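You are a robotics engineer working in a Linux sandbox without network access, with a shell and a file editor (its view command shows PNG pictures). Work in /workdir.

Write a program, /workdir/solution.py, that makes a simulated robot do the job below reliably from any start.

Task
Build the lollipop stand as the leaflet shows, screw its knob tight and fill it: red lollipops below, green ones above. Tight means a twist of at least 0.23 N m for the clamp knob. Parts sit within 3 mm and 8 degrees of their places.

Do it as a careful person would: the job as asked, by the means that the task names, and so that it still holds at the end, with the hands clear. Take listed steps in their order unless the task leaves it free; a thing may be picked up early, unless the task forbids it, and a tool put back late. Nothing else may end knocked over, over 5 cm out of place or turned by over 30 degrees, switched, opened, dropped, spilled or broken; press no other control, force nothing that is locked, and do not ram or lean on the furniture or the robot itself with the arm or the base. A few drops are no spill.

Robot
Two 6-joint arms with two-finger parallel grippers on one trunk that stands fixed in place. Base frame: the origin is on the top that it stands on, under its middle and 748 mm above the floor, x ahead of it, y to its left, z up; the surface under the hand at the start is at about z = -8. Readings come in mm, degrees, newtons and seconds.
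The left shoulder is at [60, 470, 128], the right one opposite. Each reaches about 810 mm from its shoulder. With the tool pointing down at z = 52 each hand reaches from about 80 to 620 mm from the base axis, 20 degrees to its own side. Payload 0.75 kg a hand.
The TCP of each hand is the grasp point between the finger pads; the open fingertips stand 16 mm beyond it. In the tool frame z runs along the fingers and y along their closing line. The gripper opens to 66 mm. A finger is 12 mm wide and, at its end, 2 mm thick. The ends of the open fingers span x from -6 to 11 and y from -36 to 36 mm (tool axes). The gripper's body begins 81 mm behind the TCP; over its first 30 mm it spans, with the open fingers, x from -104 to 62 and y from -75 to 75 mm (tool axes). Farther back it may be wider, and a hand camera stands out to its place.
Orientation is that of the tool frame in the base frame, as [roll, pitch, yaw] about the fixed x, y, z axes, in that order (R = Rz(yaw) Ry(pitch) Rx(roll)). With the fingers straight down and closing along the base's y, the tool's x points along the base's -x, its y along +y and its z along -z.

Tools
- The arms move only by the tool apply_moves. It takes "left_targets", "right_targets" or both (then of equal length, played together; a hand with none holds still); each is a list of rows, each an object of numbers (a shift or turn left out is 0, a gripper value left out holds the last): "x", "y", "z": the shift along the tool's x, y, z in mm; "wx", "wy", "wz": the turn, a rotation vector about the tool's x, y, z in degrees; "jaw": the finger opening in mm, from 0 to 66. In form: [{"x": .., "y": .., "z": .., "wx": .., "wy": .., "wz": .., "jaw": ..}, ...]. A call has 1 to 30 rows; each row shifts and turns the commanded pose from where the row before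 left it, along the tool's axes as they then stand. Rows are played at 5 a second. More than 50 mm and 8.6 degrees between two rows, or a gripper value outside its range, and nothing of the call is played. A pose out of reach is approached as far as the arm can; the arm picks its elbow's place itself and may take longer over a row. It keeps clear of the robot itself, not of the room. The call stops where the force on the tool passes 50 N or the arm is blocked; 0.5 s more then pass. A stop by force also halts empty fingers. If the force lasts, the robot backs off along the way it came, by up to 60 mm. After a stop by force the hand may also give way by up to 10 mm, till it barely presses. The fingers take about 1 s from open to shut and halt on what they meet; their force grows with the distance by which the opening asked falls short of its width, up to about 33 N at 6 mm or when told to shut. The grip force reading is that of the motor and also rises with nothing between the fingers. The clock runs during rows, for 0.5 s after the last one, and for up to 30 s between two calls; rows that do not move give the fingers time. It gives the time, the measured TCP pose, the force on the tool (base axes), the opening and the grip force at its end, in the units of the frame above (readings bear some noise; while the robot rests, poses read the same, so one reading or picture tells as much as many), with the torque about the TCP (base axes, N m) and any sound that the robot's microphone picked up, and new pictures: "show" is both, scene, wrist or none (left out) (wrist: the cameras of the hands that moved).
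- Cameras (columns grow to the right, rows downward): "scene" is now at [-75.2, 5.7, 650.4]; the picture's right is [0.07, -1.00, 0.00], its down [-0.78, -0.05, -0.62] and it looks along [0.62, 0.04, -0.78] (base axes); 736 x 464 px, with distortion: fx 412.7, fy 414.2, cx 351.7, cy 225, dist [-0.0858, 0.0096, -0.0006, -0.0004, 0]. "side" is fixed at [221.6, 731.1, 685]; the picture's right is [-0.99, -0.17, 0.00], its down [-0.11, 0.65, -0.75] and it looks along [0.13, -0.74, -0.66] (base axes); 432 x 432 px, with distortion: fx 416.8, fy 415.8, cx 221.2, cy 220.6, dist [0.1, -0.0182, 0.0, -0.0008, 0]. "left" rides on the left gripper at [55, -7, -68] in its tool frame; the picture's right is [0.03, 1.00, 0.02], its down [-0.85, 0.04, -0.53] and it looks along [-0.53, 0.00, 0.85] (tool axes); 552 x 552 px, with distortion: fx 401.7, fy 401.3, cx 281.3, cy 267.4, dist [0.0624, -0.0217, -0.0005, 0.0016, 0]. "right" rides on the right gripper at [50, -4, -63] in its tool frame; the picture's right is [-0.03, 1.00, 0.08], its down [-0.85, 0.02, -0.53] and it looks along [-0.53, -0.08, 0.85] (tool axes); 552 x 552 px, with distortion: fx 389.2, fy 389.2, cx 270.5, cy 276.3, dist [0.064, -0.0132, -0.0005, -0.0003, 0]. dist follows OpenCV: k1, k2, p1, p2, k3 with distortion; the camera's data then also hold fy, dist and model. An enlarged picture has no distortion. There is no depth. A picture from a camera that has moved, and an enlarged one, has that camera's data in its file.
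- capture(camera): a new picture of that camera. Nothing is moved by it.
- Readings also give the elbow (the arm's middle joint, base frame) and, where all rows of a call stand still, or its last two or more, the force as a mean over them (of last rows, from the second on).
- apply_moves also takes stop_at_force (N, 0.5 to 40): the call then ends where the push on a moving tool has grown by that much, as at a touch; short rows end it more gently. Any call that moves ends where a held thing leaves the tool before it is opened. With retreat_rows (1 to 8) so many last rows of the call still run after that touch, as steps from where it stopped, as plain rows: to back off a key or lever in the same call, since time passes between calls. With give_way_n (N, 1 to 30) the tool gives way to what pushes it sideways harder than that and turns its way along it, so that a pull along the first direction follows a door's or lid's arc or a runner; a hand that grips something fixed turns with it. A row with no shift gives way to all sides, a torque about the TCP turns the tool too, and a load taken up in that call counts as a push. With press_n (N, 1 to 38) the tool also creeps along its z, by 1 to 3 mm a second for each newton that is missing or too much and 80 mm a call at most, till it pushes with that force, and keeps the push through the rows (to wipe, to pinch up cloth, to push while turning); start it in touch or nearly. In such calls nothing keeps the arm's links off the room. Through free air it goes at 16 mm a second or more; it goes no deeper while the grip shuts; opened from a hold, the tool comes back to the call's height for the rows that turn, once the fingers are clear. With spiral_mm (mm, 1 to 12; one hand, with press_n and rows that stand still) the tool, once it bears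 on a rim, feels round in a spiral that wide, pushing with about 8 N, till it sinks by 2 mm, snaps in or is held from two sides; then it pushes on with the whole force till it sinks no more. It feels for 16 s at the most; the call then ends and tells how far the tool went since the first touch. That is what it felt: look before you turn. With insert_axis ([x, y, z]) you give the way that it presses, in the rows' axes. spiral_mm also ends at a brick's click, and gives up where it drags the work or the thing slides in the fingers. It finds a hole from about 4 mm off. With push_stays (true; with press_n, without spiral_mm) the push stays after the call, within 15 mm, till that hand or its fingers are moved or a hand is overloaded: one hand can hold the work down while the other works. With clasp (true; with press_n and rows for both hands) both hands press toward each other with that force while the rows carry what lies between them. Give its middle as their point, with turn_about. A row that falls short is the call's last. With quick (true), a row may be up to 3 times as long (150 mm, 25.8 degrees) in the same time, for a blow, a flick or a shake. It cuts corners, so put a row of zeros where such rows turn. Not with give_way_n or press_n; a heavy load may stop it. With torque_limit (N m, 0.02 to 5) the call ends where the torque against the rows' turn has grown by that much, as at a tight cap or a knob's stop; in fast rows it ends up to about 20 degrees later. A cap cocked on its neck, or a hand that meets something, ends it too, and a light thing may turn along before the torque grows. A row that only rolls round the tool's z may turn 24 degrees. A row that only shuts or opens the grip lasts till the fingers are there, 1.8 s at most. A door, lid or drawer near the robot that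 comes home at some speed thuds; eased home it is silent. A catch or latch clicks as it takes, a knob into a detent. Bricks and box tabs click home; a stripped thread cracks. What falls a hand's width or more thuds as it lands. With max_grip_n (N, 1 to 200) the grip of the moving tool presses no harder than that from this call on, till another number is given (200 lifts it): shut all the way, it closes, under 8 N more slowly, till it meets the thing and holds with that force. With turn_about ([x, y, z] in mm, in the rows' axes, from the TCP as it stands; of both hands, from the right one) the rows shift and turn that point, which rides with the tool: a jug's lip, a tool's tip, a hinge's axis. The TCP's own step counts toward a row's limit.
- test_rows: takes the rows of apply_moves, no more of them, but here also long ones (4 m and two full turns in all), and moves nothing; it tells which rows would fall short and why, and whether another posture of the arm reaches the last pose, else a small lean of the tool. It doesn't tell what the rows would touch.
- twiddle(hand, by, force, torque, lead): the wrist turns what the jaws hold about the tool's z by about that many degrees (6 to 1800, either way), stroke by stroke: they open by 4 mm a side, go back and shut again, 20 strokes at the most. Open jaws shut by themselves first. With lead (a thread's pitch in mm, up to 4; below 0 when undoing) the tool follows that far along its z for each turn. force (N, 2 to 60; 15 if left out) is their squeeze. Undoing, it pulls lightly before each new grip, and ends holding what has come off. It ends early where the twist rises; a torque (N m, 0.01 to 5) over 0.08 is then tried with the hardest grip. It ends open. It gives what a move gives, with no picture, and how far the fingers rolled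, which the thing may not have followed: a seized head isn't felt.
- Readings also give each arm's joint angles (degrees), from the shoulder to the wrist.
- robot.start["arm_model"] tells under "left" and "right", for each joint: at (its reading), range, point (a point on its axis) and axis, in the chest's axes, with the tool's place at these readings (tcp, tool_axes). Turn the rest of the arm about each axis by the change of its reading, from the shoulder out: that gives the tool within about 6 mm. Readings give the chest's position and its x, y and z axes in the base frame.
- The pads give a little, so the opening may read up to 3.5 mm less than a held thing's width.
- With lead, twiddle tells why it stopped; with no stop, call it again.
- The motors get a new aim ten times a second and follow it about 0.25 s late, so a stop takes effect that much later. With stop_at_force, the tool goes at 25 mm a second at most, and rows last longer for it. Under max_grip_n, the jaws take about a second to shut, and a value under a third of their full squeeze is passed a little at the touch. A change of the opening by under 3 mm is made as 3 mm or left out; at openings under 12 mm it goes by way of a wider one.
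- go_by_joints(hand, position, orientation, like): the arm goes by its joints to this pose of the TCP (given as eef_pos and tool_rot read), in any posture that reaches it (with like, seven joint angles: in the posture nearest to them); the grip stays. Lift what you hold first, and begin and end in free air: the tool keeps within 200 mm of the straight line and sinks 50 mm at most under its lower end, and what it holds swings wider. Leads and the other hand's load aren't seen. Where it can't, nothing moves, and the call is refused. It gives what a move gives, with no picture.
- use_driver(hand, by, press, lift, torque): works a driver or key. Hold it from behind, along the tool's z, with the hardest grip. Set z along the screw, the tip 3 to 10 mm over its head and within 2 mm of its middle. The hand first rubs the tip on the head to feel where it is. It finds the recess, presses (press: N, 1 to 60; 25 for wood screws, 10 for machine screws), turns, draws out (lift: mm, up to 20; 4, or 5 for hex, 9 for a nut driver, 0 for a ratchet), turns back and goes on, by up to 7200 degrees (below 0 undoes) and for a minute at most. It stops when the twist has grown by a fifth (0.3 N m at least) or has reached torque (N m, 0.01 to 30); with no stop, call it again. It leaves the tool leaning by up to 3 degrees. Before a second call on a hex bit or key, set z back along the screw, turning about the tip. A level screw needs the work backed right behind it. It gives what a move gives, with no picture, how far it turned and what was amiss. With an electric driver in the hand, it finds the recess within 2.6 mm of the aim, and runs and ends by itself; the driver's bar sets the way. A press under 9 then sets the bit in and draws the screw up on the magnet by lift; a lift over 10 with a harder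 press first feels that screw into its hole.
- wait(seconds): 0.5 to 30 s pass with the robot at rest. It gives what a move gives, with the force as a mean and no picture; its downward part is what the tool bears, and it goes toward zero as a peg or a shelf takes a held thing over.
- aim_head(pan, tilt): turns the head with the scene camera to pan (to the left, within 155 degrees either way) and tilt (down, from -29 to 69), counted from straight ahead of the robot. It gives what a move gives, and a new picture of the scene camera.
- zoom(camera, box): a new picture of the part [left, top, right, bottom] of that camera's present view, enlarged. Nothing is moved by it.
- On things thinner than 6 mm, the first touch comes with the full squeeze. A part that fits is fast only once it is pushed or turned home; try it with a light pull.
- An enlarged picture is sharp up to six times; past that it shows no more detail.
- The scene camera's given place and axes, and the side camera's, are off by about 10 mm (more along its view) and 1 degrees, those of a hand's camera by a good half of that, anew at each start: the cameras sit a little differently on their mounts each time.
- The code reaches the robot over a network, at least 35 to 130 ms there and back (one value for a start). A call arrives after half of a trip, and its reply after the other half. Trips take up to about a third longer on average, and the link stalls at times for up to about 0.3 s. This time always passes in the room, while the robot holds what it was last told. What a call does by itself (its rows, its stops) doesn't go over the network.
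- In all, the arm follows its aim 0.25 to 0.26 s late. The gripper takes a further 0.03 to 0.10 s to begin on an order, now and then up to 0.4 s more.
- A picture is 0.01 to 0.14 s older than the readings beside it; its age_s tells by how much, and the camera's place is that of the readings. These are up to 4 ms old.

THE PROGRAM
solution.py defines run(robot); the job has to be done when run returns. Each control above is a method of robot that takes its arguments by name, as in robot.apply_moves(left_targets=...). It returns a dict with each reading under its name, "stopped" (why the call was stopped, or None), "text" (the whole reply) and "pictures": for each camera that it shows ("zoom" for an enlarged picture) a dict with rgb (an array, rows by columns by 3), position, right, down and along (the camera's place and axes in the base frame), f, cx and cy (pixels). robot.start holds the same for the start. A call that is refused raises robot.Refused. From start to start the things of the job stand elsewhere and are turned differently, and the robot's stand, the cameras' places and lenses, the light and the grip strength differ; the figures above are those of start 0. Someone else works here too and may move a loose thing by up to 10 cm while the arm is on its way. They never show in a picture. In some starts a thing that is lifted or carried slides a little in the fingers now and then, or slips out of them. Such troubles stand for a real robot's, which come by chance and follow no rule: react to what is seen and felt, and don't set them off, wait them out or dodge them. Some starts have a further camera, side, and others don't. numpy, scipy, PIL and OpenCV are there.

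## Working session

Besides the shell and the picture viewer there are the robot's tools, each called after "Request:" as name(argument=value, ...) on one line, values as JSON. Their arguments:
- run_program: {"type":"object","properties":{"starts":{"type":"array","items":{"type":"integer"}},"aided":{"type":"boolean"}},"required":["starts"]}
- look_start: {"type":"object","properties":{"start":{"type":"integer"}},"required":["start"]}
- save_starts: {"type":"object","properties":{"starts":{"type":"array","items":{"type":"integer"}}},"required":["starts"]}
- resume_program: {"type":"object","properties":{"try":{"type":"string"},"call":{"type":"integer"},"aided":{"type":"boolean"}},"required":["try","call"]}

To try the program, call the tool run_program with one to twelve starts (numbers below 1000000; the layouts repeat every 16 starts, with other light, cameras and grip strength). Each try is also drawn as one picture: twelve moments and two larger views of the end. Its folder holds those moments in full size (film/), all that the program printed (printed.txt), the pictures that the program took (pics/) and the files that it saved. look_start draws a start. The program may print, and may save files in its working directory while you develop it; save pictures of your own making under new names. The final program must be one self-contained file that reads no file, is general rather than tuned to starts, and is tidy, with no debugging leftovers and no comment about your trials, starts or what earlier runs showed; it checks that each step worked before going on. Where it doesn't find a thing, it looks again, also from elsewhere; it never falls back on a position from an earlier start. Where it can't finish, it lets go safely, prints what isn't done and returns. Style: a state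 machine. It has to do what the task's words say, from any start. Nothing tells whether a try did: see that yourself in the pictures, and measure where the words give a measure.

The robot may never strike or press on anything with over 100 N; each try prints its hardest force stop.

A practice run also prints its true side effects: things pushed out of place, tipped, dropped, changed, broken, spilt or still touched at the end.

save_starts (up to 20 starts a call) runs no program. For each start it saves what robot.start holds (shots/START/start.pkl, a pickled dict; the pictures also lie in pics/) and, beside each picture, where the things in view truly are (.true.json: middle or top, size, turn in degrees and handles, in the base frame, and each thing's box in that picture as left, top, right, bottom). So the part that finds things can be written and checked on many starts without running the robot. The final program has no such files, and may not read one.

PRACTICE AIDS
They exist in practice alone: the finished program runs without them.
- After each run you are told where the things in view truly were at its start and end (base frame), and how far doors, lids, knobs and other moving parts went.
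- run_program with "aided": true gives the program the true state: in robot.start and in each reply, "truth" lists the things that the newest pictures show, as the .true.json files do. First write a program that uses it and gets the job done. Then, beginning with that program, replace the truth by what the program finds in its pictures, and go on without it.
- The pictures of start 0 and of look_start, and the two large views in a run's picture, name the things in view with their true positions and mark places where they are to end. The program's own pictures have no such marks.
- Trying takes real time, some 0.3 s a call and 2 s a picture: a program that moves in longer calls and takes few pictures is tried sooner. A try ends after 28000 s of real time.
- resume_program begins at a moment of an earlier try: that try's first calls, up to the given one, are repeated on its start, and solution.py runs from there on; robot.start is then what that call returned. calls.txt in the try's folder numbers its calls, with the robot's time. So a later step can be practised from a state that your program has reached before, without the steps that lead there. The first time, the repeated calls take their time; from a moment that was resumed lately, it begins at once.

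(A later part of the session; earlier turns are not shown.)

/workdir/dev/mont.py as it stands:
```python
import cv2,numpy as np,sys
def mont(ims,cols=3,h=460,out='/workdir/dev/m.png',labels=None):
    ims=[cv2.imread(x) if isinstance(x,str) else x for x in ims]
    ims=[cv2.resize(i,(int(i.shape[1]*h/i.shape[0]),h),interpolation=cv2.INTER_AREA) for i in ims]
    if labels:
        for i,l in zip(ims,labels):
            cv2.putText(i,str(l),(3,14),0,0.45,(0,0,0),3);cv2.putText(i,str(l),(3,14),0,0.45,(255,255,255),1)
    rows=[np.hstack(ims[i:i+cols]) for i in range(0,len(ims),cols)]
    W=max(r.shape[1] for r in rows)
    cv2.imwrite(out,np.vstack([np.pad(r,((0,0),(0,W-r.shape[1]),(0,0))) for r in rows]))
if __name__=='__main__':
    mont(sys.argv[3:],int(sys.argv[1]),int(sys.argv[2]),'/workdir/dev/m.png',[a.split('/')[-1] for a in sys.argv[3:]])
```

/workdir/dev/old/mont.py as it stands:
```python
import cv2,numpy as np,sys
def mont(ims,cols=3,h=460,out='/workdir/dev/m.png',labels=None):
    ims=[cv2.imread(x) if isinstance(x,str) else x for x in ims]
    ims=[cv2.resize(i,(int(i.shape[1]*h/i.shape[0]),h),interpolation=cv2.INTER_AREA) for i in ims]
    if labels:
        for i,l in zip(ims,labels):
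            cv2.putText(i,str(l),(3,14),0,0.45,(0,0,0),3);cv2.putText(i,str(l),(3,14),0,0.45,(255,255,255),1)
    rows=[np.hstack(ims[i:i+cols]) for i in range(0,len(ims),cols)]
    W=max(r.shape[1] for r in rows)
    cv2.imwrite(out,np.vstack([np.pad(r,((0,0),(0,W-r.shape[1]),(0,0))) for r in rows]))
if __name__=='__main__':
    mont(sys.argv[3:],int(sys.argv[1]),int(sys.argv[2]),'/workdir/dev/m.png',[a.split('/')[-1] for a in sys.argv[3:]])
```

```bash
cd /workdir/dev/src; cat 80_planner.py
```

```text
# ---------------------------------------------------------------------------- planning

BACK = 55.0     # length of the straight way on which open fingers come and go
HOVER = 20.0    # how far over the post or socket a load is looked at

# Where on its axis a thing is gripped, how wide it is there, how far beyond the TCP that is, and
# the tool's headings and tilts to try, in degrees.  Only a kind's first grip serves for mounting.
Grip = namedtuple("Grip", "height width bite headings tilts")
GRIPS = {
    "large tier": [Grip(18, 30.2, 8, range(0, 90, 15), (35, 28, 42, 15, 0))],
    "small tier": [Grip(18, 30.2, 7, (45, 30, 60, 0), (0, 15, 30, 42))],
    "sleeve": [Grip(27, 27.0, 5, [0], (0, 15, 30, 45, 60, 90))],
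    "knob": [Grip(14, 29.6, 6, [0], (0, 15, 30, 45, 60, 90, 135))],
    **dict.fromkeys(LOLLIPOPS, [
        Grip(0, 2 * HEAD, 9, (0, 18, -18, 36, -36), (38, 28, 47, 15, 0, -15, -30, -45)),
        Grip(-30, 3.4, 11.5, [0], (0, -15, -30, 20)), Grip(-45, 3.4, 11.5, [0], (0, -25, 25))]),
}

# A grasp is an arm, the thing's pose in its tool frame, and the width between its fingers.
Grasp = namedtuple("Grasp", "arm hold width")
# A seat is a place in the frame of the part that bears it, and how deep a thing goes in there.
Seat = namedtuple("Seat", "bearer place depth")
# A site is a thing's pose, and the shifts that lead from it into free air.
Site = namedtuple("Site", "pose way seat", defaults=[None])
# A move takes or leaves a thing at a site.
Move = namedtuple("Move", "cost grasp site tool opening")


def grasps(thing, arms):
    """The ways to hold the thing, the likeliest first."""
    axes = shift(-thing.place) @ thing.pose
    if thing.kind in LOLLIPOPS:
        axes = turn(Z * math.atan2(thing.axis[1], thing.axis[0]))
    for grip in GRIPS[thing.kind]:
        for tilt, heading, flip in itertools.product(grip.tilts, grip.headings, (0, math.pi)):
            tool = (shift(thing.outward(grip.height * Z)) @ axes @ turn(Z * heading * DEG)
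                    @ turn(Y * (180 + tilt) * DEG) @ turn(Z * flip) @ shift(-grip.bite * Z))
            for arm in arms:
                yield Grasp(arm, inv(tool) @ thing.pose, grip.width * thing.scale)


def free_seats(kind, stand):
    """Where on the stand a thing of that kind belongs."""
    if kind in STACK:
        return [Seat(stand[0], STACK[kind] * Z, (POST - STACK[kind]) * stand[0].scale)]
    tier = next(part for part in stand if part.kind == BEARERS[kind])
    seats = [Seat(tier, place + (DISC + STICK) * Z, (SOCKET - DISC) * tier.scale)
             for place in SOCKETS[tier.kind]]
    return [seat for seat in seats
            if all(norm(part.place - seated(seat)[:3, 3]) > HEAD for part in stand)]


def seated(seat):
    return seat.bearer.pose @ shift(seat.place * seat.bearer.scale)


def cheapest(moves):
    return min(filter(None, moves), key=lambda move: move.cost, default=None)


def tightness(room, enough):
    return max(1 - room / enough, 0) ** 2


class Planner:
    """Finds how one thing can be taken, and how it can be brought to a seat or laid down."""

    def __init__(self, rig, thing, seats=()):
        self.rig, self.thing = rig, thing
        self.others = rig.room[1:] + [other for other in rig.things if other is not thing]
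        self.obstacles = {arm: Crowd(self.others + rig.other(arm).bodies(PARKED))
                          for arm in rig.arms}
        self.grasps = list(grasps(thing, rig.arms))
        self.goals = [Site(seated(seat), [(seat.depth + HOVER) * Z], seat) for seat in seats]
        self.mounts = {}

    def rate(self, grasp, site):
        """The move at the site with that grasp, or None if the arm cannot make it."""
        arm, tool, path = grasp.arm, site.pose @ inv(grasp.hold), []
        if tool[2, 2] > 0:
            return None
        for step in (0 * Z, -BACK * tool[:3, 2], *site.way, site.way[-1] / 2):
            path.append(arm.reach(shift(step) @ tool, 2 * DEG))
            if path[-1] is None or abs(path[-1] - path[0]).max() > 50 * DEG:
                return None
        strain = 0.7 * tightness(min(map(arm.leeway, path)), 14 * DEG)
        beneath, moves = Crowd([self.thing.at(site.pose), self.rig.table]), []
        for spare, cost in ((18, strain), (9, strain + 0.15)):
            hand = Crowd(arm.bodies(path[0], grasp.width + spare)[:4], -BACK * tool[:3, 2])
            own = hand.gap(beneath, 3)
            room = hand.gap(self.obstacles[arm], 7) if own > 0.2 else 0
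            if room > 0.2:
                cost += 0.4 * tightness(own, 3) + tightness(room, 7)
                moves.append(Move(cost, grasp, site, tool, grasp.width + spare))
            if room == 7:
                break
        if not moves:
            return None
        *limbs, upper_arm = arm.bodies(path[0], grasp.width)
        room = Crowd(limbs[:4]).gap(Crowd([upper_arm]), 7)
        for a, b in zip([0 * Z, *site.way], site.way):
            swept = Crowd([limb.at(shift(a) @ limb.pose) for limb in limbs], b - a)
            room = swept.gap(self.obstacles[arm], room)
        move = cheapest(moves)
        return move._replace(cost=move.cost + tightness(room, 7)) if room > 0.2 else None

    def best(self, grasp, sites):
        """The cheapest move at any of the sites, with the thing turned about its axis at will."""
        best, spins = None, range(0, 360, 90 if self.thing.kind in SOCKETS else 15)
        for spin, site in itertools.product(spins, sites):
            turned = site._replace(pose=site.pose @ turn(Z * spin * DEG))
            best = cheapest([best, self.rate(grasp, turned)])
            if best and best.cost < 0.05:
                break
        return best

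    def mount(self, grasp):
        """The move that brings the thing to a seat with that grasp, or None."""
        serves = grasp.width == self.grasps[0].width
        screws = self.thing.kind != "knob" or grasp.hold[2, 2] < -0.999
        if id(grasp) not in self.mounts:
            self.mounts[id(grasp)] = self.best(grasp, self.goals) if serves and screws else None
        return self.mounts[id(grasp)]

    def options(self, site):
        """The moves that take the thing at the site, and the cheapest pair that mounts it."""
        takes, best, least = [], None, math.inf
        for grasp in self.grasps:
            if take := self.best(grasp, [site]):
                takes.append(take)
                mount = take.cost < least and self.mount(grasp)
                if mount and take.cost + mount.cost < least:
                    best, least = (take, mount), take.cost + mount.cost
            if least < 0.25:
                break
        return sorted(takes, key=lambda take: take.cost - take.grasp.width / 80), best, least

    def way_out(self):
        """Straight up, or first out from under whatever is not to be moved."""
        fixed = Crowd([other for other in self.others if other.kind not in LOLLIPOPS])
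        for length, heading in itertools.product((0, 15, 30, 45, 60, 80), range(0, 360, 30)):
            aside = put(turn(Z * heading * DEG), length * X)
            raised = self.thing.at(shift(aside + 6 * Z) @ self.thing.pose)
            if Crowd([raised], 45 * Z).gap(fixed, 5) > (4 if length else 0.01):
                return [aside + Z, aside + 50 * Z] if length else [50 * Z]
        return [50 * Z]

    def spots(self, count=400):
        """Sites on the table with free room round them, first near its middle."""
        others, kind = Crowd(self.others), self.thing.kind
        tip = 81 if kind in LOLLIPOPS else 0 if self.thing.axis[2] > -0.5 else 90
        for ease in np.linspace(0, 1, count):
            place = [240, 0, 0] + RANDOM.uniform(-1, 1, 3) * (170, 200 + 200 * ease, 0)
            pose = turn(Z * RANDOM.uniform(0, 2 * math.pi)) @ turn(Y * tip * DEG)
            body = resting(self.thing.at(shift(place) @ pose), self.rig.level + 1.5)
            room = 55 - 35 * ease
            if Crowd([body], 200 * Z).gap(others, room) >= room:
                yield Site(body.pose, [40 * Z])

    def lay(self, grasp):
        """A move that lays the thing down as it is held, or None."""
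        moves = filter(None, (self.best(grasp, [site]) for site in self.spots()))
        return cheapest(itertools.islice(moves, 6))

    def plan(self):
        """A move that takes the thing and one that mounts it or lays it down better, or None."""
        takes, direct, cost = self.options(Site(self.thing.pose, self.way_out()))
        best, least, tried = direct, cost - 0.5, 0
        for site in self.spots():
            if not takes or least < takes[0].cost + 0.3 + 0.05 * tried:
                break
            for take in (takes[0], takes[RANDOM.integers(len(takes))]):
                if lay := self.best(take.grasp, [site]):
                    onward = min(self.options(site)[2], 3) if self.goals else 0
                    if take.cost + lay.cost + onward < least:
                        best, least = (take, lay), take.cost + lay.cost + onward
                    tried += 1
                    break
            tried += 0.25
        trace("plan", self.thing.kind, "takes", len(takes), "direct", cost, "tried", tried, *([*[(m.grasp.arm.side, round(m.cost, 2), m.site.pose[:3, 3].round(), m.tool[:3, 2]) for m in best], "axis", best[0].grasp.hold[:3, 2], "width", best[0].grasp.width, "way", *best[0].site.way] if best else []))  # DEV
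        return best
```

```bash
cd /workdir/dev/src; cat 90_job.py
```

```text
# ------------------------------------------------------------------------ state machine

ORDER = ["foot", *STACK, *["red"] * 4, *["green"] * 4]      # the leaflet's steps
ROUNDS = 16     # rounds of looking and trying that one step may take
SQUEEZE = 12    # N for a lollipop, which a hard grip cracks
STROKE = 300    # degrees by which the knob is turned with one grip
TIGHT = 0.23    # N m that the task asks for; the knob gets twice that


def lower_end(thing):
    return thing.outward(-STICK * Z) if thing.kind in LOLLIPOPS else thing.place


def off_seat(thing, seat):
    """How far the thing's lower end is from where it belongs."""
    return lower_end(thing) - lower_end(thing.at(seated(seat)))


def is_home(thing, seat):
    miss, rest = off_seat(thing, seat), THREAD if thing.kind == "knob" else 0
    return norm(miss[:2]) < 4 and miss[2] < rest + 4 and angle(thing.axis, Z) < 9 * DEG


def aligned(pose, seat, kind):
    """The thing's pose brought to the seat by the least turn."""
    goal = seated(seat)
    spin = turn_of(inv(goal) @ swung(pose, goal[:3, 2]))[2]
    if kind in SOCKETS:
        spin = round(spin / (90 * DEG)) * 90 * DEG
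    return goal @ turn(Z * spin)


class Job:
    """Each state is a method that does its step, checks it and returns the next state."""

    def __init__(self, robot):
        self.robot, self.rig = robot, Rig(robot)
        self.survey = Survey(self.rig)
        self.calibrated = self.tight = False
        self.rounds = Counter()                 # for each step
        self.visits = Counter()                 # for each thing
        self.thing, self.seats = None, []       # what is being handled, and where it belongs
        self.take = self.leave = None           # the moves planned for it
        self.tries = 0                          # to mount it as it is held
        self.strokes = []                       # the twist read after each free stroke of the knob

    def run(self):
        state = self.calibrate
        state = getattr(self, getattr(self, "resume", "calibrate"))  # DEV
        while state:
            self.resume = state.__name__; trace("STATE", self.resume); snapshot(self); checkpoint(self)  # DEV
            try:
                state = state()
            except (Setback, self.robot.Refused) as trouble:
                print(f"Setback in {state.__name__}: {trouble}")
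                trace("SETBACK", trouble)  # DEV
                state = self.recover if self.may_go_on() else self.give_up

    def missing(self):
        built = Counter(part.kind for part in self.survey.stand)
        return list((Counter(ORDER) - built).elements())

    def may_go_on(self):
        step = len(self.missing()), self.tight
        self.rounds[step] += 1
        return self.rounds[step] <= ROUNDS

    # The states.

    def calibrate(self):
        """Raises the arms, and finds out where they and the cameras truly are."""
        rig = self.rig
        for arm in rig.arms:
            arm.anchor()
            raised = np.r_[arm.joints[0], PARKED[1:5], arm.joints[5]]
            arm.follow([arm.joints, raised], FAST)
            arm.follow([raised, PARKED], FAST)
        rig.things = [Body("headroom", np.eye(4))]
        calibration = Calibration(rig)
        calibration.find_marks()
        for arm in rig.arms:
            calibration.tour(arm)
        calibration.solve()
        rig.things = []
        self.survey.find_leaflet(calibration.album)
        self.calibrated = True
        return self.look

    def look(self):
        """Brings the model of the table up to date."""
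        self.rig.park()
        self.survey.update()
        return self.choose if self.may_go_on() else self.give_up

    def choose(self):
        """Picks the thing for the next step, or one that must first get out of its way."""
        survey = self.survey
        if self.leave and self.arm.load:
            return self.replan
        if survey.built("knob") and not self.tight:
            return self.screw
        if not self.missing():
            return self.finish
        kind = self.missing()[0]
        if not survey.loose(kind):
            return self.search
        self.thing = min(survey.loose(kind),
                         key=lambda thing: self.visits[thing] + len(survey.burdens(thing)))
        self.seats = free_seats(kind, survey.stand) if survey.stand else []
        in_the_way = survey.burdens(self.thing) if survey.stand else []
        if kind == "large tier":
            in_the_way += survey.beneath(self.thing)
        if in_the_way := [thing for thing in in_the_way if self.visits[thing] < 2]:
            self.thing, self.seats = in_the_way[0], []
        return self.inspect

    def search(self):
        """Looks from elsewhere for a thing that the head does not see."""
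        kind = self.missing()[0]
        if not self.survey.search(kind):
            raise Setback(f"no {kind} is to be found")
        return self.choose

    def inspect(self):
        """Takes a close look at the chosen thing, and plans its moves."""
        thing = self.thing
        self.visits[thing] += 1
        if not self.survey.inspect(thing):
            return self.look
        if thing.kind == "foot":
            self.survey.stand.append(thing)
            return self.choose
        plan = Planner(self.rig, thing, self.seats).plan()
        if plan is None:
            raise Setback(f"no hand can take the {thing.kind} where it lies")
        self.take, self.leave = plan
        return self.pick

    def pick(self):
        """Takes the thing if it is still there, and lifts it."""
        rig, thing, take = self.rig, self.thing, self.take
        arm, hold, width = take.grasp
        rig.travel(rig.other(arm), PARKED)
        arm.grip(take.opening)
        rig.travel(arm, arm.reach(take.tool @ shift(-BACK * Z)))
        picture = rig.picture(arm)
        found, share = fit(thing.at(take.site.pose), [picture], self.survey.around(thing),
                           (1.5, 1.5, 0), 0)
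        trace("pre-grasp", found.place - thing.place, share)  # DEV
        show("pregrasp", [picture], [found])  # DEV
        if share < 0.3:
            self.survey.forget(thing)
            raise Setback(f"the {thing.kind} is no longer where it was")
        arm.arrive(found.pose @ inv(hold), -take.tool[:3, 2], 1.0)
        arm.grip(0, max_grip_n=SQUEEZE if thing.kind in LOLLIPOPS else 200)
        trace("grip", arm.opening, width, arm.reply[arm.side + "_finger_force"])  # DEV
        if not arm.holds(width):
            arm.grip(take.opening)
            raise Setback(f"the fingers did not close on the {thing.kind}")
        miss = (inv(arm.tool) @ found.pose @ inv(hold))[:3, 3]
        arm.load, arm.hold, self.tries = thing, shift(miss * (1, 0, 1)) @ hold, 0
        self.survey.forget(thing)
        gripped = arm.tool
        for step in take.site.way:
            arm.slide(shift(step) @ gripped)
        return self.aim if self.leave.site.seat else self.lay

    def replan(self):
        """Finds a new way to mount what is held or, failing that, to lay it down."""
        self.rig.travel(self.rig.other(self.arm), PARKED)
        planner = Planner(self.rig, self.thing, self.seats)
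        grasp = self.leave.grasp._replace(hold=self.arm.hold)
        self.tries += 1
        leave = (self.tries < 4 and planner.mount(grasp)) or planner.lay(grasp)
        if leave is None:
            raise Setback(f"there is no place to lay the {self.thing.kind} down")
        self.leave = leave
        return self.aim if leave.site.seat else self.lay

    def lay(self):
        """Lays the load on the table."""
        leave, arm = self.leave, self.arm
        tool = leave.site.pose @ inv(arm.hold)
        self.rig.travel(arm, arm.reach(shift(leave.site.way[-1]) @ leave.tool))
        arm.settle(shift(10 * Z) @ tool)
        arm.slide(tool, GENTLE)
        self.let_go()
        return self.look

    def aim(self):
        """Holds the load over its seat, and measures from two sides how it sits in the fingers."""
        rig, arm, leave = self.rig, self.arm, self.leave
        rig.travel(arm, arm.reach(shift(leave.site.way[-1]) @ leave.tool))
        arm.hold = inv(arm.tool) @ self.measured(arm.carried()[0]).pose
        as_planned = norm(turn_of(self.seated_tool() @ inv(leave.tool))) < 7 * DEG
        return self.insert if as_planned else self.replan

    def insert(self):
        """Lowers the load to its seat, and checks that it is there before it is let go."""
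        arm, seat = self.arm, self.leave.site.seat
        for _ in range(3):
            arm.arrive(shift((seat.depth + 5) * Z) @ self.seated_tool(), Z, 0.7)
            held = arm.carried()[0]
            pictures = self.survey.on_stand(self.glance(), held)
            found, share = fit(held, pictures, self.survey.around(), 0.7, 0.5)
            trace("glance", found.place - held.place, turn_of(found.pose @ inv(held.pose)) / DEG, share, "off", off_seat(found, seat))  # DEV
            if share < 0.35:
                return self.again("has slid in the fingers")
            arm.hold = inv(arm.tool) @ found.pose
            if norm(off_seat(found, seat)[:2]) < 0.8:
                break
        tool = self.seated_tool()
        rest = THREAD * self.thing.scale if self.thing.kind == "knob" else 0
        for height in np.linspace(seat.depth, rest - 2, math.ceil(seat.depth / 10) + 1)[1:]:
            goal = shift(height * Z) @ tool
            arm.slide(goal, GENTLE)
            trace("down", height, arm.tool[:3, 3] - goal[:3, 3], turn_of(arm.tool @ inv(tool)) / DEG, arm.reply[arm.side + "_force"], arm.opening)  # DEV
            if not self.work_in(goal, 3.5 + max(rest - height, 0)):
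                break
        found = self.measured(arm.carried()[0])
        arm.hold = inv(arm.tool) @ found.pose
        trace("seated", off_seat(found, seat), found.axis)  # DEV
        return self.release if is_home(found, seat) else self.again("did not go home")

    def release(self):
        """Lets go of the load at its seat."""
        self.let_go()
        return self.verify

    def verify(self):
        """Checks that the thing stays in its seat with the hand off it."""
        thing, seat = self.thing, self.leave.site.seat
        thing.pose = self.measured(thing).pose
        trace("mounted", thing.kind, off_seat(thing, seat), thing.axis)  # DEV
        if not is_home(thing, seat):
            site = Site(thing.pose, [(seat.depth + HOVER - off_seat(thing, seat)[2]) * Z])
            _, plan, _ = Planner(self.rig, thing, self.seats).options(site)
            if plan is None or not self.may_go_on():
                raise Setback(f"the {thing.kind} does not sit in its place")
            self.take, self.leave = plan
            return self.pick
        if thing.kind in STACK:
            thing.pose = aligned(thing.pose, seat, thing.kind)
        self.survey.stand.append(thing)
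        return self.look

    def screw(self):
        """Turns the knob by one stroke, pressing on it so that the stand does not turn along."""
        rig, arm, knob = self.rig, self.arm, self.survey.built("knob")[0]

        def tool():
            joints = arm.solve(knob.pose @ shift(24 * Z) @ turn(Y * math.pi))
            if joints is None:
                raise Setback("the knob is out of reach")
            return arm.tool_at(np.r_[joints[:5], -STROKE / 2 * DEG])

        arm.grip(self.leave.opening)
        rig.travel(arm, arm.solve(shift(35 * Z) @ tool()))
        picture = rig.picture(arm)
        if not self.survey.fit_stand([picture], [self.survey.stand[0].pose], 2):
            raise Setback("the stand is no longer where it was")
        show("screw", [picture], self.survey.stand)  # DEV
        arm.arrive(tool(), Z, 1.0)
        arm.grip(0, max_grip_n=200)
        if not arm.holds(self.leave.grasp.width):
            raise Setback("the fingers did not close on the knob")
        for _ in range(2):
            if not arm.press(10, [0] * 5 + [STROKE / 50] * 25, torque_limit=0.1):
                trace("seat", arm.reply["stopped"], arm.joints[5] / DEG, arm.twist, self.strokes)  # DEV
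                return self.tighten
        self.strokes.append(arm.twist)
        trace("stroke", arm.twist, arm.tool[:3, 3] - tool()[:3, 3], arm.reply[arm.side + "_force"])  # DEV
        self.leave_knob()
        if len(self.strokes) > 12:
            raise Setback("the knob turns without getting tight")
        return self.screw

    def tighten(self):
        """Turns the knob on in small steps, till the twist stays well over what is asked."""
        arm, twists = self.arm, []
        friction = np.median(self.strokes) if self.strokes else 0.08
        arm.press(20, [0] * 6, push_stays=True)
        while len(twists) < 20 and (len(twists) < 2 or min(twists[-2:]) < 1.7 * TIGHT):
            arm.press(20, [1, 1, 0, 0], push_stays=True)
            twists.append(arm.twist - friction)
            trace("twist", twists[-1], arm.joints[5] / DEG, arm.tool[:3, 3], arm.opening, arm.reply[arm.side + "_force"])  # DEV
        self.leave_knob()
        if max(twists[-8:]) < 1.25 * TIGHT:
            raise Setback("the knob is not tight yet")
        print(f"The knob is tight with a twist of {max(twists[-8:]):.2f} N m.")
        self.tight = True
        return self.look

    def recover(self):
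        """After a setback: finds out whether the load is still held, and frees the hands."""
        if not self.calibrated:
            return self.calibrate
        if self.leave and self.arm.load and not self.arm.holds(self.leave.grasp.width):
            print(f"The {self.thing.kind} has slipped out of the fingers.")
            seat, lost = self.leave.site.seat, self.arm.carried()[0]
            if seat and norm(off_seat(lost, seat)[:2]) < 5:
                self.arm.hold = inv(self.arm.tool) @ aligned(lost.pose, seat, lost.kind)
                return self.release
            self.arm.load = None
        self.free_hands()
        return self.look

    def finish(self):
        """The job is done, and the arms are parked."""
        print("The stand is built, tight and filled.")

    def give_up(self):
        """Lays down what is held, draws the hands back and tells what is not done."""
        try:
            self.free_hands()
            if self.leave and self.arm.load:
                self.seats = []
                self.replan()
                self.lay()
            self.rig.park()
        except (Setback, self.robot.Refused) as trouble:
            print(f"Could not clear the hands: {trouble}")
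        print("Not done:", ", ".join(self.missing() + ["tightening the knob"] * (not self.tight)))

    # What the states share.

    @property
    def arm(self):
        return self.leave.grasp.arm

    def seated_tool(self):
        """The tool's pose that brings the load to its seat, as it is held now."""
        hold = self.arm.hold
        return aligned(self.leave.tool @ hold, self.leave.site.seat, self.thing.kind) @ inv(hold)

    def scene(self):
        """The middle and the radius of a ball round the stand and a load over it."""
        foot = self.survey.stand[0]
        return foot.outward(105 * Z), 125 * foot.scale

    def glance(self):
        """Pictures of the stand by the head and by the free hand, from where that is."""
        return [self.rig.close_up(*self.scene(), arm) for arm in (None, self.rig.other(self.arm))]

    def measured(self, thing):
        """The thing at its seat or over it, fitted from two sides against the stand."""
        survey, arm, leave, seat = self.survey, self.arm, self.leave, self.leave.site.seat
        mouth = lower_end(thing.at(seated(seat))) + (seat.depth + 2) * Z
        points = np.vstack([np.linspace(mouth, mouth + 36 * Z, 14),
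                            mouth + 12 * np.array([X, Y, -X, -Y]), landmarks(seat.bearer, 6)])
        ghosts = arm.bodies(arm.reach(leave.tool))[2:]
        ghosts += arm.bodies(arm.reach(leave.tool @ shift(-BACK * Z)))[2:]
        pictures = survey.views(self.rig.other(arm), thing, points, self.glance(), self.scene(),
                                (12, 45), ghosts)
        pictures = survey.on_stand(pictures, thing)
        found, share = survey.refit(thing, pictures)
        trace("measured", found.place - thing.place, turn_of(found.pose @ inv(thing.pose)) / DEG if thing.kind not in LOLLIPOPS else found.axis, len(pictures), share)  # DEV
        show("measured", pictures, [found, *survey.stand])  # DEV
        if share < 0.33:
            survey.forget(thing)
            raise Setback(f"the {thing.kind} is not to be seen at its seat")
        return found

    def work_in(self, goal, lag):
        """Where the load has stuck on its way down, stirs it lightly.  Tells whether it went."""
        arm = self.arm
        for radius in (1.5, 2.5):
            if arm.tool[2, 3] - goal[2, 3] < lag:
                break
            twist = 3 * radius * DEG if self.thing.kind in SOCKETS else 0
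            load = goal @ arm.hold
            poses = [nudged(load, np.r_[radius * math.cos(phase), radius * math.sin(phase), 0,
                                        0, 0, twist * math.sin(phase)]) @ inv(arm.hold)
                     for phase in np.arange(0, 361, 45) * DEG]
            path = [arm.reach(pose, -3 * DEG) for pose in (goal, *poses, goal)]
            arm.follow([joints for joints in path if joints is not None], GENTLE)
            trace("stirred", radius, arm.tool[:3, 3] - goal[:3, 3])  # DEV
        return arm.tool[2, 3] - goal[2, 3] < lag

    def again(self, why):
        """Lifts the load off its seat for another try."""
        print(f"The {self.thing.kind} {why}.")
        seat = self.leave.site.seat
        rise = seat.depth + HOVER - off_seat(self.arm.carried()[0], seat)[2]
        self.arm.slide(shift(rise * Z) @ self.arm.tool)
        return self.replan

    def let_go(self):
        arm = self.arm
        arm.load.pose = arm.carried()[0].pose
        self.rig.things.append(arm.load)
        arm.load = None
        arm.grip(self.leave.opening)
        self.rig.withdraw(arm)

    def leave_knob(self):
        """Eases the push first, as the hand would else drop when the fingers open."""
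        self.arm.press(1, [0] * 12)
        trace("eased", self.arm.tool[:3, 3], self.arm.reply[self.arm.side + "_force"], self.arm.twist)  # DEV
        self.arm.grip(self.leave.opening)
        trace("opened", self.arm.tool[:3, 3], self.arm.reply[self.arm.side + "_force"])  # DEV
        self.rig.withdraw(self.arm)

    def free_hands(self):
        for arm in self.rig.arms:
            if not arm.load and arm.reply[arm.side + "_finger_force"] > 3:
                arm.grip(arm.opening + 10)
            self.rig.withdraw(arm)


def run(robot):
    robot = Recorder(robot)  # DEV
    Job(robot).run()
```

```bash
cd /workdir/dev; cat sm.py tt.sh tr.py rp.py res.sh; cat devtools.py | head -120; python sm.py 018 | cut -c1-200 | head -120
```

```text
"""sm.py RUN: a short summary of each start"""
import sys,glob,re,os
for f in sorted(glob.glob('/workdir/runs/%s*'%sys.argv[1]),key=lambda s:int(s.split('start')[1])):
    L=open(f+'/trace.txt').read().splitlines()
    c=lambda s:sum(s in l for l in L)
    print('==',os.path.basename(f),L[-1][:60],'| mounted',c('] mounted'),'lays',c('STATE lay'),'replans',c('STATE replan'),'stirs',c('stirred'),'search',c('STATE search'),'strokes',c('] stroke'))
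    last=None;n=0;out=[]
    for l in L:
        if 'SETBACK' in l or 'REFUSED' in l:
            k=l.split('] ',1)[1].replace('SETBACK ','')[:110]
            if out and out[-1][1]==k: out[-1][2]+=1
            else: out.append([l.split()[0][1:],k,1])
    for o in out[:int(sys.argv[2]) if len(sys.argv)>2 else 8]: print('   ',*o)
#!/bin/bash
# tt.sh FOLDER LO HI [width]: trace between calls
awk -v lo=$2 -v hi=$3 '{n=substr($1,2)+0; if(n>=lo&&n<=hi)print}' /workdir/runs/$1/trace.txt | grep -v -e "  arrive" -e "STATE choose" -e "  refit" | sed -E 's/ t[0-9]+ c[0-9]+\]/]/; s/  +/ /g' | cut -c1-${4:-170}
"""tr.py FOLDER LO HI name..."""
import pickle,sys,os
f='/workdir/runs/'+sys.argv[1]; last=None
for n in range(int(sys.argv[2]),int(sys.argv[3])+1):
    p='%s/rec/%04d.pkl'%(f,n)
    if not os.path.exists(p): continue
    nm,k,r=pickle.load(open(p,'rb'))
    T=r.get('truth') if isinstance(r,dict) else None
    if not T or nm not in('zoom','capture'): continue
    T=T['things'] if isinstance(T,dict) else T
    s=' | '.join('%s %s y%s t%s'%(t['name'].split()[-1 if 'lolli' not in t['name'][3:] and 'tier' not in t['name'] else 0],t['centre'],t['yaw'],t.get('tilt')) for t in sorted(T,key=lambda t:t['name']) if any(a in t['name'] for a in sys.argv[4:]))
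    if s and s!=last: print(n,s)
    last=s
"""rp.py FOLDER n..."""
import pickle,sys
for n in sys.argv[2:]:
    nm,k,r=pickle.load(open('/workdir/runs/%s/rec/%04d.pkl'%(sys.argv[1],int(n)),'rb'))
    s='left' if 'left_targets' in k or k.get('hand')=='left' else 'right'; o='right' if s=='left' else 'left'
    print(n,nm,len(k.get(s+'_targets',[])),' | '.join(l.replace(s+'_','') for l in r['text'].splitlines() if not l.startswith((o,'chest','head',s+'_elbow',s+' joints allow',s+'_ft'))))
#!/bin/bash
# res.sh FOLDER N [code]
cd /workdir/dev; python3 build.py dev "def run(robot):
    job = resume(robot, '$1', $2)
    $3
    job.run()"
# ---- development aids (never part of the final program)
import os, pickle, time, sys, traceback
np.set_printoptions(precision=2, suppress=True, linewidth=220)
cv2.setNumThreads(1)
_REC = None
def trace(*a):
    s = ' '.join(('%.2f' % x) if isinstance(x, (float, np.floating)) else str(x) for x in a).replace('np.float64', '').replace('np.int64', '')
    if _REC is None or _REC.robot is None: print('[%s]' % (_REC.n if _REC else ''), s)
    else:
        with open('trace.txt', 'a') as f: f.write('[%d t%.0f c%.0f] %s\n' % (_REC.n, _REC.t, time.process_time(), s))
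def _pack(r):
    r = dict(r); r['pictures'] = {k: dict(p, rgb=cv2.imencode('.png', np.ascontiguousarray(p['rgb']), [cv2.IMWRITE_PNG_COMPRESSION, 1])[1]) for k, p in (r.get('pictures') or {}).items()}
    return r
def _unpack(r):
    r = dict(r); r['pictures'] = {k: dict(p, rgb=cv2.imdecode(p['rgb'], 1)) for k, p in r['pictures'].items()}
    return r
def load_call(folder, n):
    name, k, r = pickle.load(open('%s/rec/%04d.pkl' % (folder, n), 'rb'))
    return name, k, (_unpack(r) if isinstance(r, dict) else r)
class EndOfRecord(BaseException): pass
class Recorder:
    """Records every call of the real robot, or replays a record (robot=None)."""
    def __init__(s, robot, folder='.', n=0):
        global _REC
        _REC = s; s.robot, s.folder, s.n, s.t = robot, folder, n, 0
        if robot is None:
            s.Refused = type('Refused', (Exception,), {}); s.start = load_call(folder, n)[2]
        else:
            os.makedirs('rec', exist_ok=True); s.Refused = robot.Refused; s.start = robot.start; s._save('start', {}, robot.start)
        s.last = s.start
    def _save(s, name, k, r):
        pickle.dump((name, k, _pack(r) if isinstance(r, dict) else r), open('rec/%04d.pkl' % s.n, 'wb'))
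    def __reduce__(s): return (int, ())
    def __getattr__(s, name):
        def call(**k):
            s.n += 1
            if s.robot is None:
                if not os.path.exists('%s/rec/%04d.pkl' % (s.folder, s.n)): raise EndOfRecord()
                nm, k0, r = load_call(s.folder, s.n)
                if nm != name: raise EndOfRecord('diverged at %d: %s for %s' % (s.n, name, nm))
                if isinstance(r, str): raise s.Refused(r)
            else:
                try: r = getattr(s.robot, name)(**k)
                except s.Refused as e:
                    s._save(name, k, str(e)); trace('REFUSED', name, e); raise
                s._save(name, k, r)
            s.t = r.get('t', s.t); s.last = r
            return r
        return call
class _P(pickle.Pickler):
    def persistent_id(s, o):
        if isinstance(o, Recorder): return ('robot',)
        if isinstance(o, type) and globals().get(o.__name__) is o: return ('class', o.__name__)
        if isinstance(o, list):
            for k, v in SHAPES.items():
                if v is o: return ('shape', k)
        if o is RANDOM: return ('random',)
class _U(pickle.Unpickler):
    def persistent_load(s, p):
        return _REC if p[0] == 'robot' else RANDOM if p[0] == 'random' else SHAPES[p[1]] if p[0] == 'shape' else globals()[p[1]]
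def snapshot(obj):
    if _REC is not None and _REC.robot is not None:
        _P(open('rec/state%04d.pkl' % _REC.n, 'wb')).dump((obj, RANDOM.bit_generator.state))
def restore(folder, n):
    obj, RANDOM.bit_generator.state = _U(open('%s/rec/state%04d.pkl' % (folder, n), 'rb')).load()
    return obj


NAMES={'large tier':'large tier','small tier':'small tier','spacer sleeve':'sleeve','clamp knob':'knob','lollipop stand foot':'foot','red lollipop':'red','green lollipop':'green','lollipop holder':'holder','leaflet':'leaflet'}
def truth_bodies(T, s=None):
    out=[]
    s = s or [t['size'][0] for t in T if t['name']=='large tier'][0]/150
    for t in T:
        k=NAMES[t['name']]; c=np.array([*t['centre'][:2],t['foot_top_z'][0]]); P=shift(c)@turn(Z*t['yaw']*DEG)
        if k=='leaflet':
            w=t['size'][0]/420; P=P@turn(Z*90*DEG)
            if P[0,0]<0: P=P@turn(Z*np.pi)
            out.append(Body(k,P@shift(-X*96.5*w),w))
        elif k in('red','green'): out.append(Body(k,shift(t['centre'])@shift(Z*4),s))
        else: out.append(Body(k,P,s))
    return out


def overlay(p, bodies, crop=None, size=None, dots=True):
    im=np.ascontiguousarray(p.rgb[...,::-1]); k=1; o=np.zeros(2)
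    if crop is not None:
        c,r=crop; u=p.pixels(np.asarray(c,float)); w=r*p.focal[0]/max(put(inv(p.pose),np.asarray(c,float))[2],1); k=size/2/w; o=u-w
        im=cv2.warpAffine(im,np.array([[k,0,-k*o[0]],[0,k,-k*o[1]]]),(size,size),flags=cv2.INTER_CUBIC)
    else: im=im.copy()
    C=Crowd(bodies)
    for b in bodies if dots else []:
        for s in b.solids:
            if not s.colour: continue
            P=b.outward(s.outline(b.inward(p.eye))[0]); P=P[~C.hides(p.eye,P)]
            for u in (p.pixels(P)-o)*k:
                if abs(u).max()<3000: cv2.circle(im,tuple(np.round(u*8).astype(int)),7,(255,255,0) if s.colour!='blue' else (0,255,255),-1,cv2.LINE_AA,3)
    return im


VERBOSE=False
def show(name, pictures, bodies, ball=None):
    if _REC is None or not pictures: return
    c, r = ball or extent(joined(bodies)); r += 12
    ims = [overlay(p, bodies, (c, r), 520) for p in pictures]
    d = 'dbg' if _REC.robot is not None else '/workdir/dev/dbg'
    os.makedirs(d, exist_ok=True)
    im = np.hstack(ims); cv2.putText(im, '%d %s' % (_REC.n, name), (5, 18), 0, 0.6, (255, 0, 255), 2)
    cv2.imwrite('%s/%04d_%s.jpg' % (d, _REC.n, name), im, [cv2.IMWRITE_JPEG_QUALITY, 92])
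def checkpoint(job): pass
def resume(robot, folder, n):
    Recorder(robot, n=n); job = restore('/workdir/runs/' + folder, n)
    for a in job.rig.arms:
        if 'left_eef_pos' in robot.start: a.note(robot.start)
    return job
== 018_start0 [1022 t2034 c120] STATE finish | mounted 12 lays 3 replans 0 stirs 0 search 2 strokes 7
    967 no green is to be found 1
== 018_start1 [1050 t2082 c159] STATE give_up | mounted 10 lays 3 replans 0 stirs 0 search 8 strokes 6
    865 the green is no longer where it was 1
    957 no green is to be found 1
    992 no hand can take the green where it lies 2
    1050 no green is to be found 1
== 018_start2 [650 t1317 c59] STATE give_up | mounted 6 lays 2 replans 0 stirs 6 search 2 strokes 6
    626 no free way for the right arm 15
== 018_start3 [885 t1840 c68] STATE give_up | mounted 6 lays 2 replans 0 stirs 1 search 0 strokes 7
    528 the right arm stopped: stopped in row 1 (right hand): the held thing left the tool; the commanded pose is now  1
    607 the red is no longer where it was 1
    630 the fingers did not close on the red 2
    737 the right arm stopped: stopped in row 1 (right hand): the held thing left the tool; the commanded pose is now  1
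    763 the fingers did not close on the red 6
== 018_start5 [978 t1898 c121] STATE finish | mounted 12 lays 4 replans 0 stirs 2 search 2 strokes 6
    241 the left arm stopped: stopped in row 9 (left hand): the held thing left the tool; the commanded pose is now th 1
    260 the left arm stopped: stopped in row 7 (left hand): the held thing left the tool; the commanded pose is now th 1
    540 no hand can take the red where it lies 1
== 018_start6 [336 t562 c25] STATE give_up | mounted 1 lays 0 replans 0 stirs 0 search 0 strokes 0
    181 the fingers did not close on the sleeve 8
== 018_start7 [1050 t1969 c119] STATE give_up | mounted 5 lays 2 replans 7 stirs 0 search 3 strokes 8
    618 there is no place to lay the red down 1
    661 the left arm stopped: stopped in row 5 (left hand): the force on the tool passed its limit at 122 N (the readi 1
    745 the red is not to be seen at its seat 1
    855 no red is to be found 2
    1025 the right hand finds no place to look from 4
== 018_start8 [1217 t2354 c126] STATE give_up | mounted 7 lays 3 replans 7 stirs 12 search 7 strokes 6
    961 no red is to be found 4
    1214 there is no place to lay the red down 1
== 018_start9 [1468 t2573 c146] STATE finish | mounted 12 lays 2 replans 6 stirs 14 search 1 strokes 6
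    389 no sleeve is to be found 1
    516 the knob is no longer where it was 1
    1183 the green is no longer where it was 1
== 018_start11 [598 t1150 c56] STATE give_up | mounted 4 lays 0 replans 1 stirs 1 search 0 strokes 2
    335 no free way for the left arm 1
    475 no hand can take the red where it lies 1
    494 the fingers did not close on the red 1
    503 no hand can take the red where it lies 2
    557 the fingers did not close on the red 1
    567 no hand can take the red where it lies 2
```

```bash
cd /workdir; ls runs/018_start7 runs/018_start7/film; ls runs/018_start7/dbg | tr '\n' ' '
```

```text
runs/018_start7:
calls.txt
dbg
film
film.png
pics
printed.txt
rec
solution.py
trace.txt

runs/018_start7/film:
00_0s.png
01_87s.png
02_234s.png
03_553s.png
04_776s.png
05_1116s.png
06_1507s.png
07_1634s.png
08_1763s.png
09_1884s.png
10_1931s.png
11_1971s.png
0098_inspect.jpg 0102_inspect.jpg 0106_pregrasp.jpg 0129_inspect.jpg 0133_pregrasp.jpg 0144_measured.jpg 0177_measured.jpg 0181_measured.jpg 0188_inspect.jpg 0191_pregrasp.jpg 0204_measured.jpg 0239_measured.jpg 0245_measured.jpg 0254_inspect.jpg 0259_pregrasp.jpg 0279_measured.jpg 0319_measured.jpg 0325_measured.jpg 0333_inspect.jpg 0336_pregrasp.jpg 0361_inspect.jpg 0365_pregrasp.jpg 0380_measured.jpg 0396_measured.jpg 0400_measured.jpg 0408_screw.jpg 0424_screw.jpg 0438_screw.jpg 0452_screw.jpg 0465_screw.jpg 0481_screw.jpg 0495_screw.jpg 0515_screw.jpg 0531_screw.jpg 0558_inspect.jpg 0565_inspect.jpg 0569_pregrasp.jpg 0581_measured.jpg 0597_measured.jpg 0605_measured.jpg 0617_measured.jpg 0630_inspect.jpg 0634_pregrasp.jpg 0644_measured.jpg 0650_measured.jpg 0659_measured.jpg 0677_inspect.jpg 0680_pregrasp.jpg 0698_measured.jpg 0709_measured.jpg 0726_measured.jpg 0737_measured.jpg 0745_measured.jpg 0758_inspect.jpg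 0782_inspect.jpg 0865_inspect.jpg 0868_pregrasp.jpg 0885_measured.jpg 0906_measured.jpg 0915_measured.jpg 0922_inspect.jpg 0929_inspect.jpg 0999_inspect.jpg 1006_inspect.jpg 1014_inspect.jpg 
```

View /workdir/start0/pics/000_scene.png

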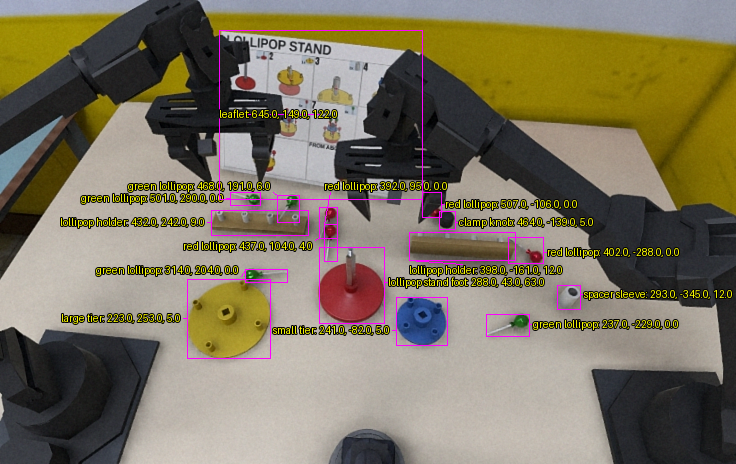

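```bash
cd /workdir/dev; ./tt.sh 018_start7 555 665 200; python rp.py 018_start7 660 661 | cut -c1-900
```

```text
[555] stand [ 4.07 -2.34 0. ] -3.79 0.63
[555] STATE inspect
[556] view right 1 0.96
[558] inspect red [ 276.38 -372.23 9.47] [-0.06 -0.09 1.43] [ 0.82 -0.54 0.16] 4.34 -27.63 0.67
[558] STATE look
[561] stand [-0.1 0.04 0. ] 0.01 0.65
[561] STATE inspect
[563] view left 1 0.96
[565] inspect red [413.99 241.32 6.56] [ 1.44 0.66 -1.62] [0.15 0.99 0.08] 9.11 64.62 0.56
[565] plan red takes 18 direct 0.42 tried 0 ('left', (0.39), array([414., 241., 7.]), array([-0.43, -0.44, -0.79])) ('left', (0.03), array([345., 42., 116.]), array([-0.72, -0.41, -0.56])) axis [-0.59
[565] STATE pick
[569] pre-grasp [-0.53 -0.06 0. ] 0.56
[572] grip 24.70 25.69 8.70
[573] STATE aim
[577] view right 0 0.90
[579] view right 1 0.84
[581] stand [ 0.01 -0. 0. ] 0.05 0.54
[581] measured [ 0.95 -4.42 3.44] [0.01 0.06 1. ] 3 0.37
[581] STATE insert
[589] stand [-0.01 -0. 0. ] 0.02 0.58
[589] glance [-0.23 -0.11 0.31] [-0.05 0.04 0. ] 0.23 off [-0.35 0.4 27.88]
[590] STATE replan
[591] STATE aim
[593] view right 0 0.89
[595] view right 1 0.95
[597] stand [0.01 0.01 0. ] -0.02 0.54
[597] measured [ 2.46 2.03 -0.75] [ 0.19 -0.11 0.98] 3 0.47
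[597] STATE replan
[598] STATE aim
[603] view right 1 0.92
[605] stand [-0.01 0.01 0. ] -0.00 0.54
[605] measured [0.79 0.56 0.37] [-0.36 -0.24 0.9 ] 2 0.42
[605] STATE replan
[606] STATE aim
[611] view right 0 0.87
[613] view right 1 0.85
[617] stand [-0. -0.01 0. ] 0.01 0.56
[617] measured [-1.83 0.58 -0.7 ] [0.61 0.33 0.72] 3 0.45
[617] STATE replan
[618] SETBACK there is no place to lay the red down
[618] STATE recover
[619] STATE look
[624] stand [ 0. -0.02 0. ] -0.03 0.65
[625] find red [427.73 177.67 8.08] [ 0.74 -0.58 -0.32] 0.63
[626] find red [457.16 -14.08 8.12] [ 0.99 -0.04 0.14] 0.65
[626] STATE inspect
[628] view left 1 0.97
[630] inspect red [485.12 297.78 8.27] [0.59 0.39 0.05] [ 0.97 -0.18 0.15] 1.59 -8.82 0.73
[630] plan red takes 1 direct 0.07 tried 0 ('left', (0.05), array([485., 298., 8.]), array([-0.56, -0.26, -0.79])) ('left', (0.02), array([272., 105., 116.]), array([-0.63, -0.48, -0.61])) axis [ 0.54
[630] STATE pick
[634] pre-grasp [ 0.46 -0.53 0. ] 0.57
[637] grip 23.50 25.69 8.90
[638] STATE aim
[642] view right 1 0.46
[644] stand [0.02 0.01 0. ] -0.01 0.58
[644] measured [0.9 2.09 1.09] [ 0.28 -0.07 0.96] 2 0.48
[644] STATE replan
[645] STATE aim
[648] view right 1 0.81
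[650] stand [ 0. -0. 0.] 0.01 0.59
[650] measured [-0.78 0.21 3.58] [0.01 0.01 1. ] 2 0.57
[650] STATE insert
[654] stand [ 0.01 -0.01 0. ] 0.03 0.60
[654] glance [-0.07 -0.14 0.22] [-0.19 0.09 -0. ] 0.57 off [-0.59 0.06 27.94]
[655] down 14.46 [ 0.17 -0.19 0.66] [-0.2 -0.24 0.11] [0.7, -0.1, 4.0] 12.20
[656] down 6.23 [-0.68 0.94 1.4 ] [-0.36 -0.27 0.01] [1.9, -0.6, 3.6] 12.20
[657] down -2.00 [0.73 0.3 1.57] [-0.09 -0.08 0.16] [1.7, -1.7, 4.7] 12.20
[659] stand [ 0. -0.01 0. ] -0.02 0.59
[659] measured [-0.45 0.48 0.55] [-0.01 0.01 1. ] 2 0.59
[659] seated [ 0.67 -0.19 0.13] [-0.01 0.01 1. ]
[659] STATE release
[661] SETBACK the left arm stopped: stopped in row 5 (left hand): the force on the tool passed its limit at 122 N (the readings are from after the stop); the commanded pose is now the measured one
[661] STATE recover
[662] STATE look
660 apply_moves 1 t: 1324.2 | eef_pos: [277.4, 107.1, 103.8] | tool_rot: [164.1, -35.8, -86.8] | force: [1.4, 0.5, 2.1] | mean force: [1.0, -1.05, 3.61] | grip_width: 44.2 | finger_force: 0.0 | joint angles: [43.0, 9.1, 0.0, 112.0, 46.7, 53.9, 104.0]
661 apply_moves 7 t: 1325.9 | eef_pos: [283.0, 115.3, 118.3] | tool_rot: [164.9, -36.4, -87.1] | force: [1.3, -1.4, 3.9] | grip_width: 44.2 | finger_force: 0.1 | joint angles: [41.4, 7.1, 0.0, 111.7, 45.8, 55.8, 104.3] | heard: thud, thud | stops so far: 1, the hardest at 122 N | stopped in row 5 (left hand): the force on the tool passed its limit at 122 N (the readings are from after the stop); the commanded pose is now the measured one
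```

```bash
cd /workdir/dev; python mont.py 1 400 ../runs/018_start7/dbg/0644_measured.jpg ../runs/018_start7/dbg/0659_measured.jpg
```

```text
(no output)
```

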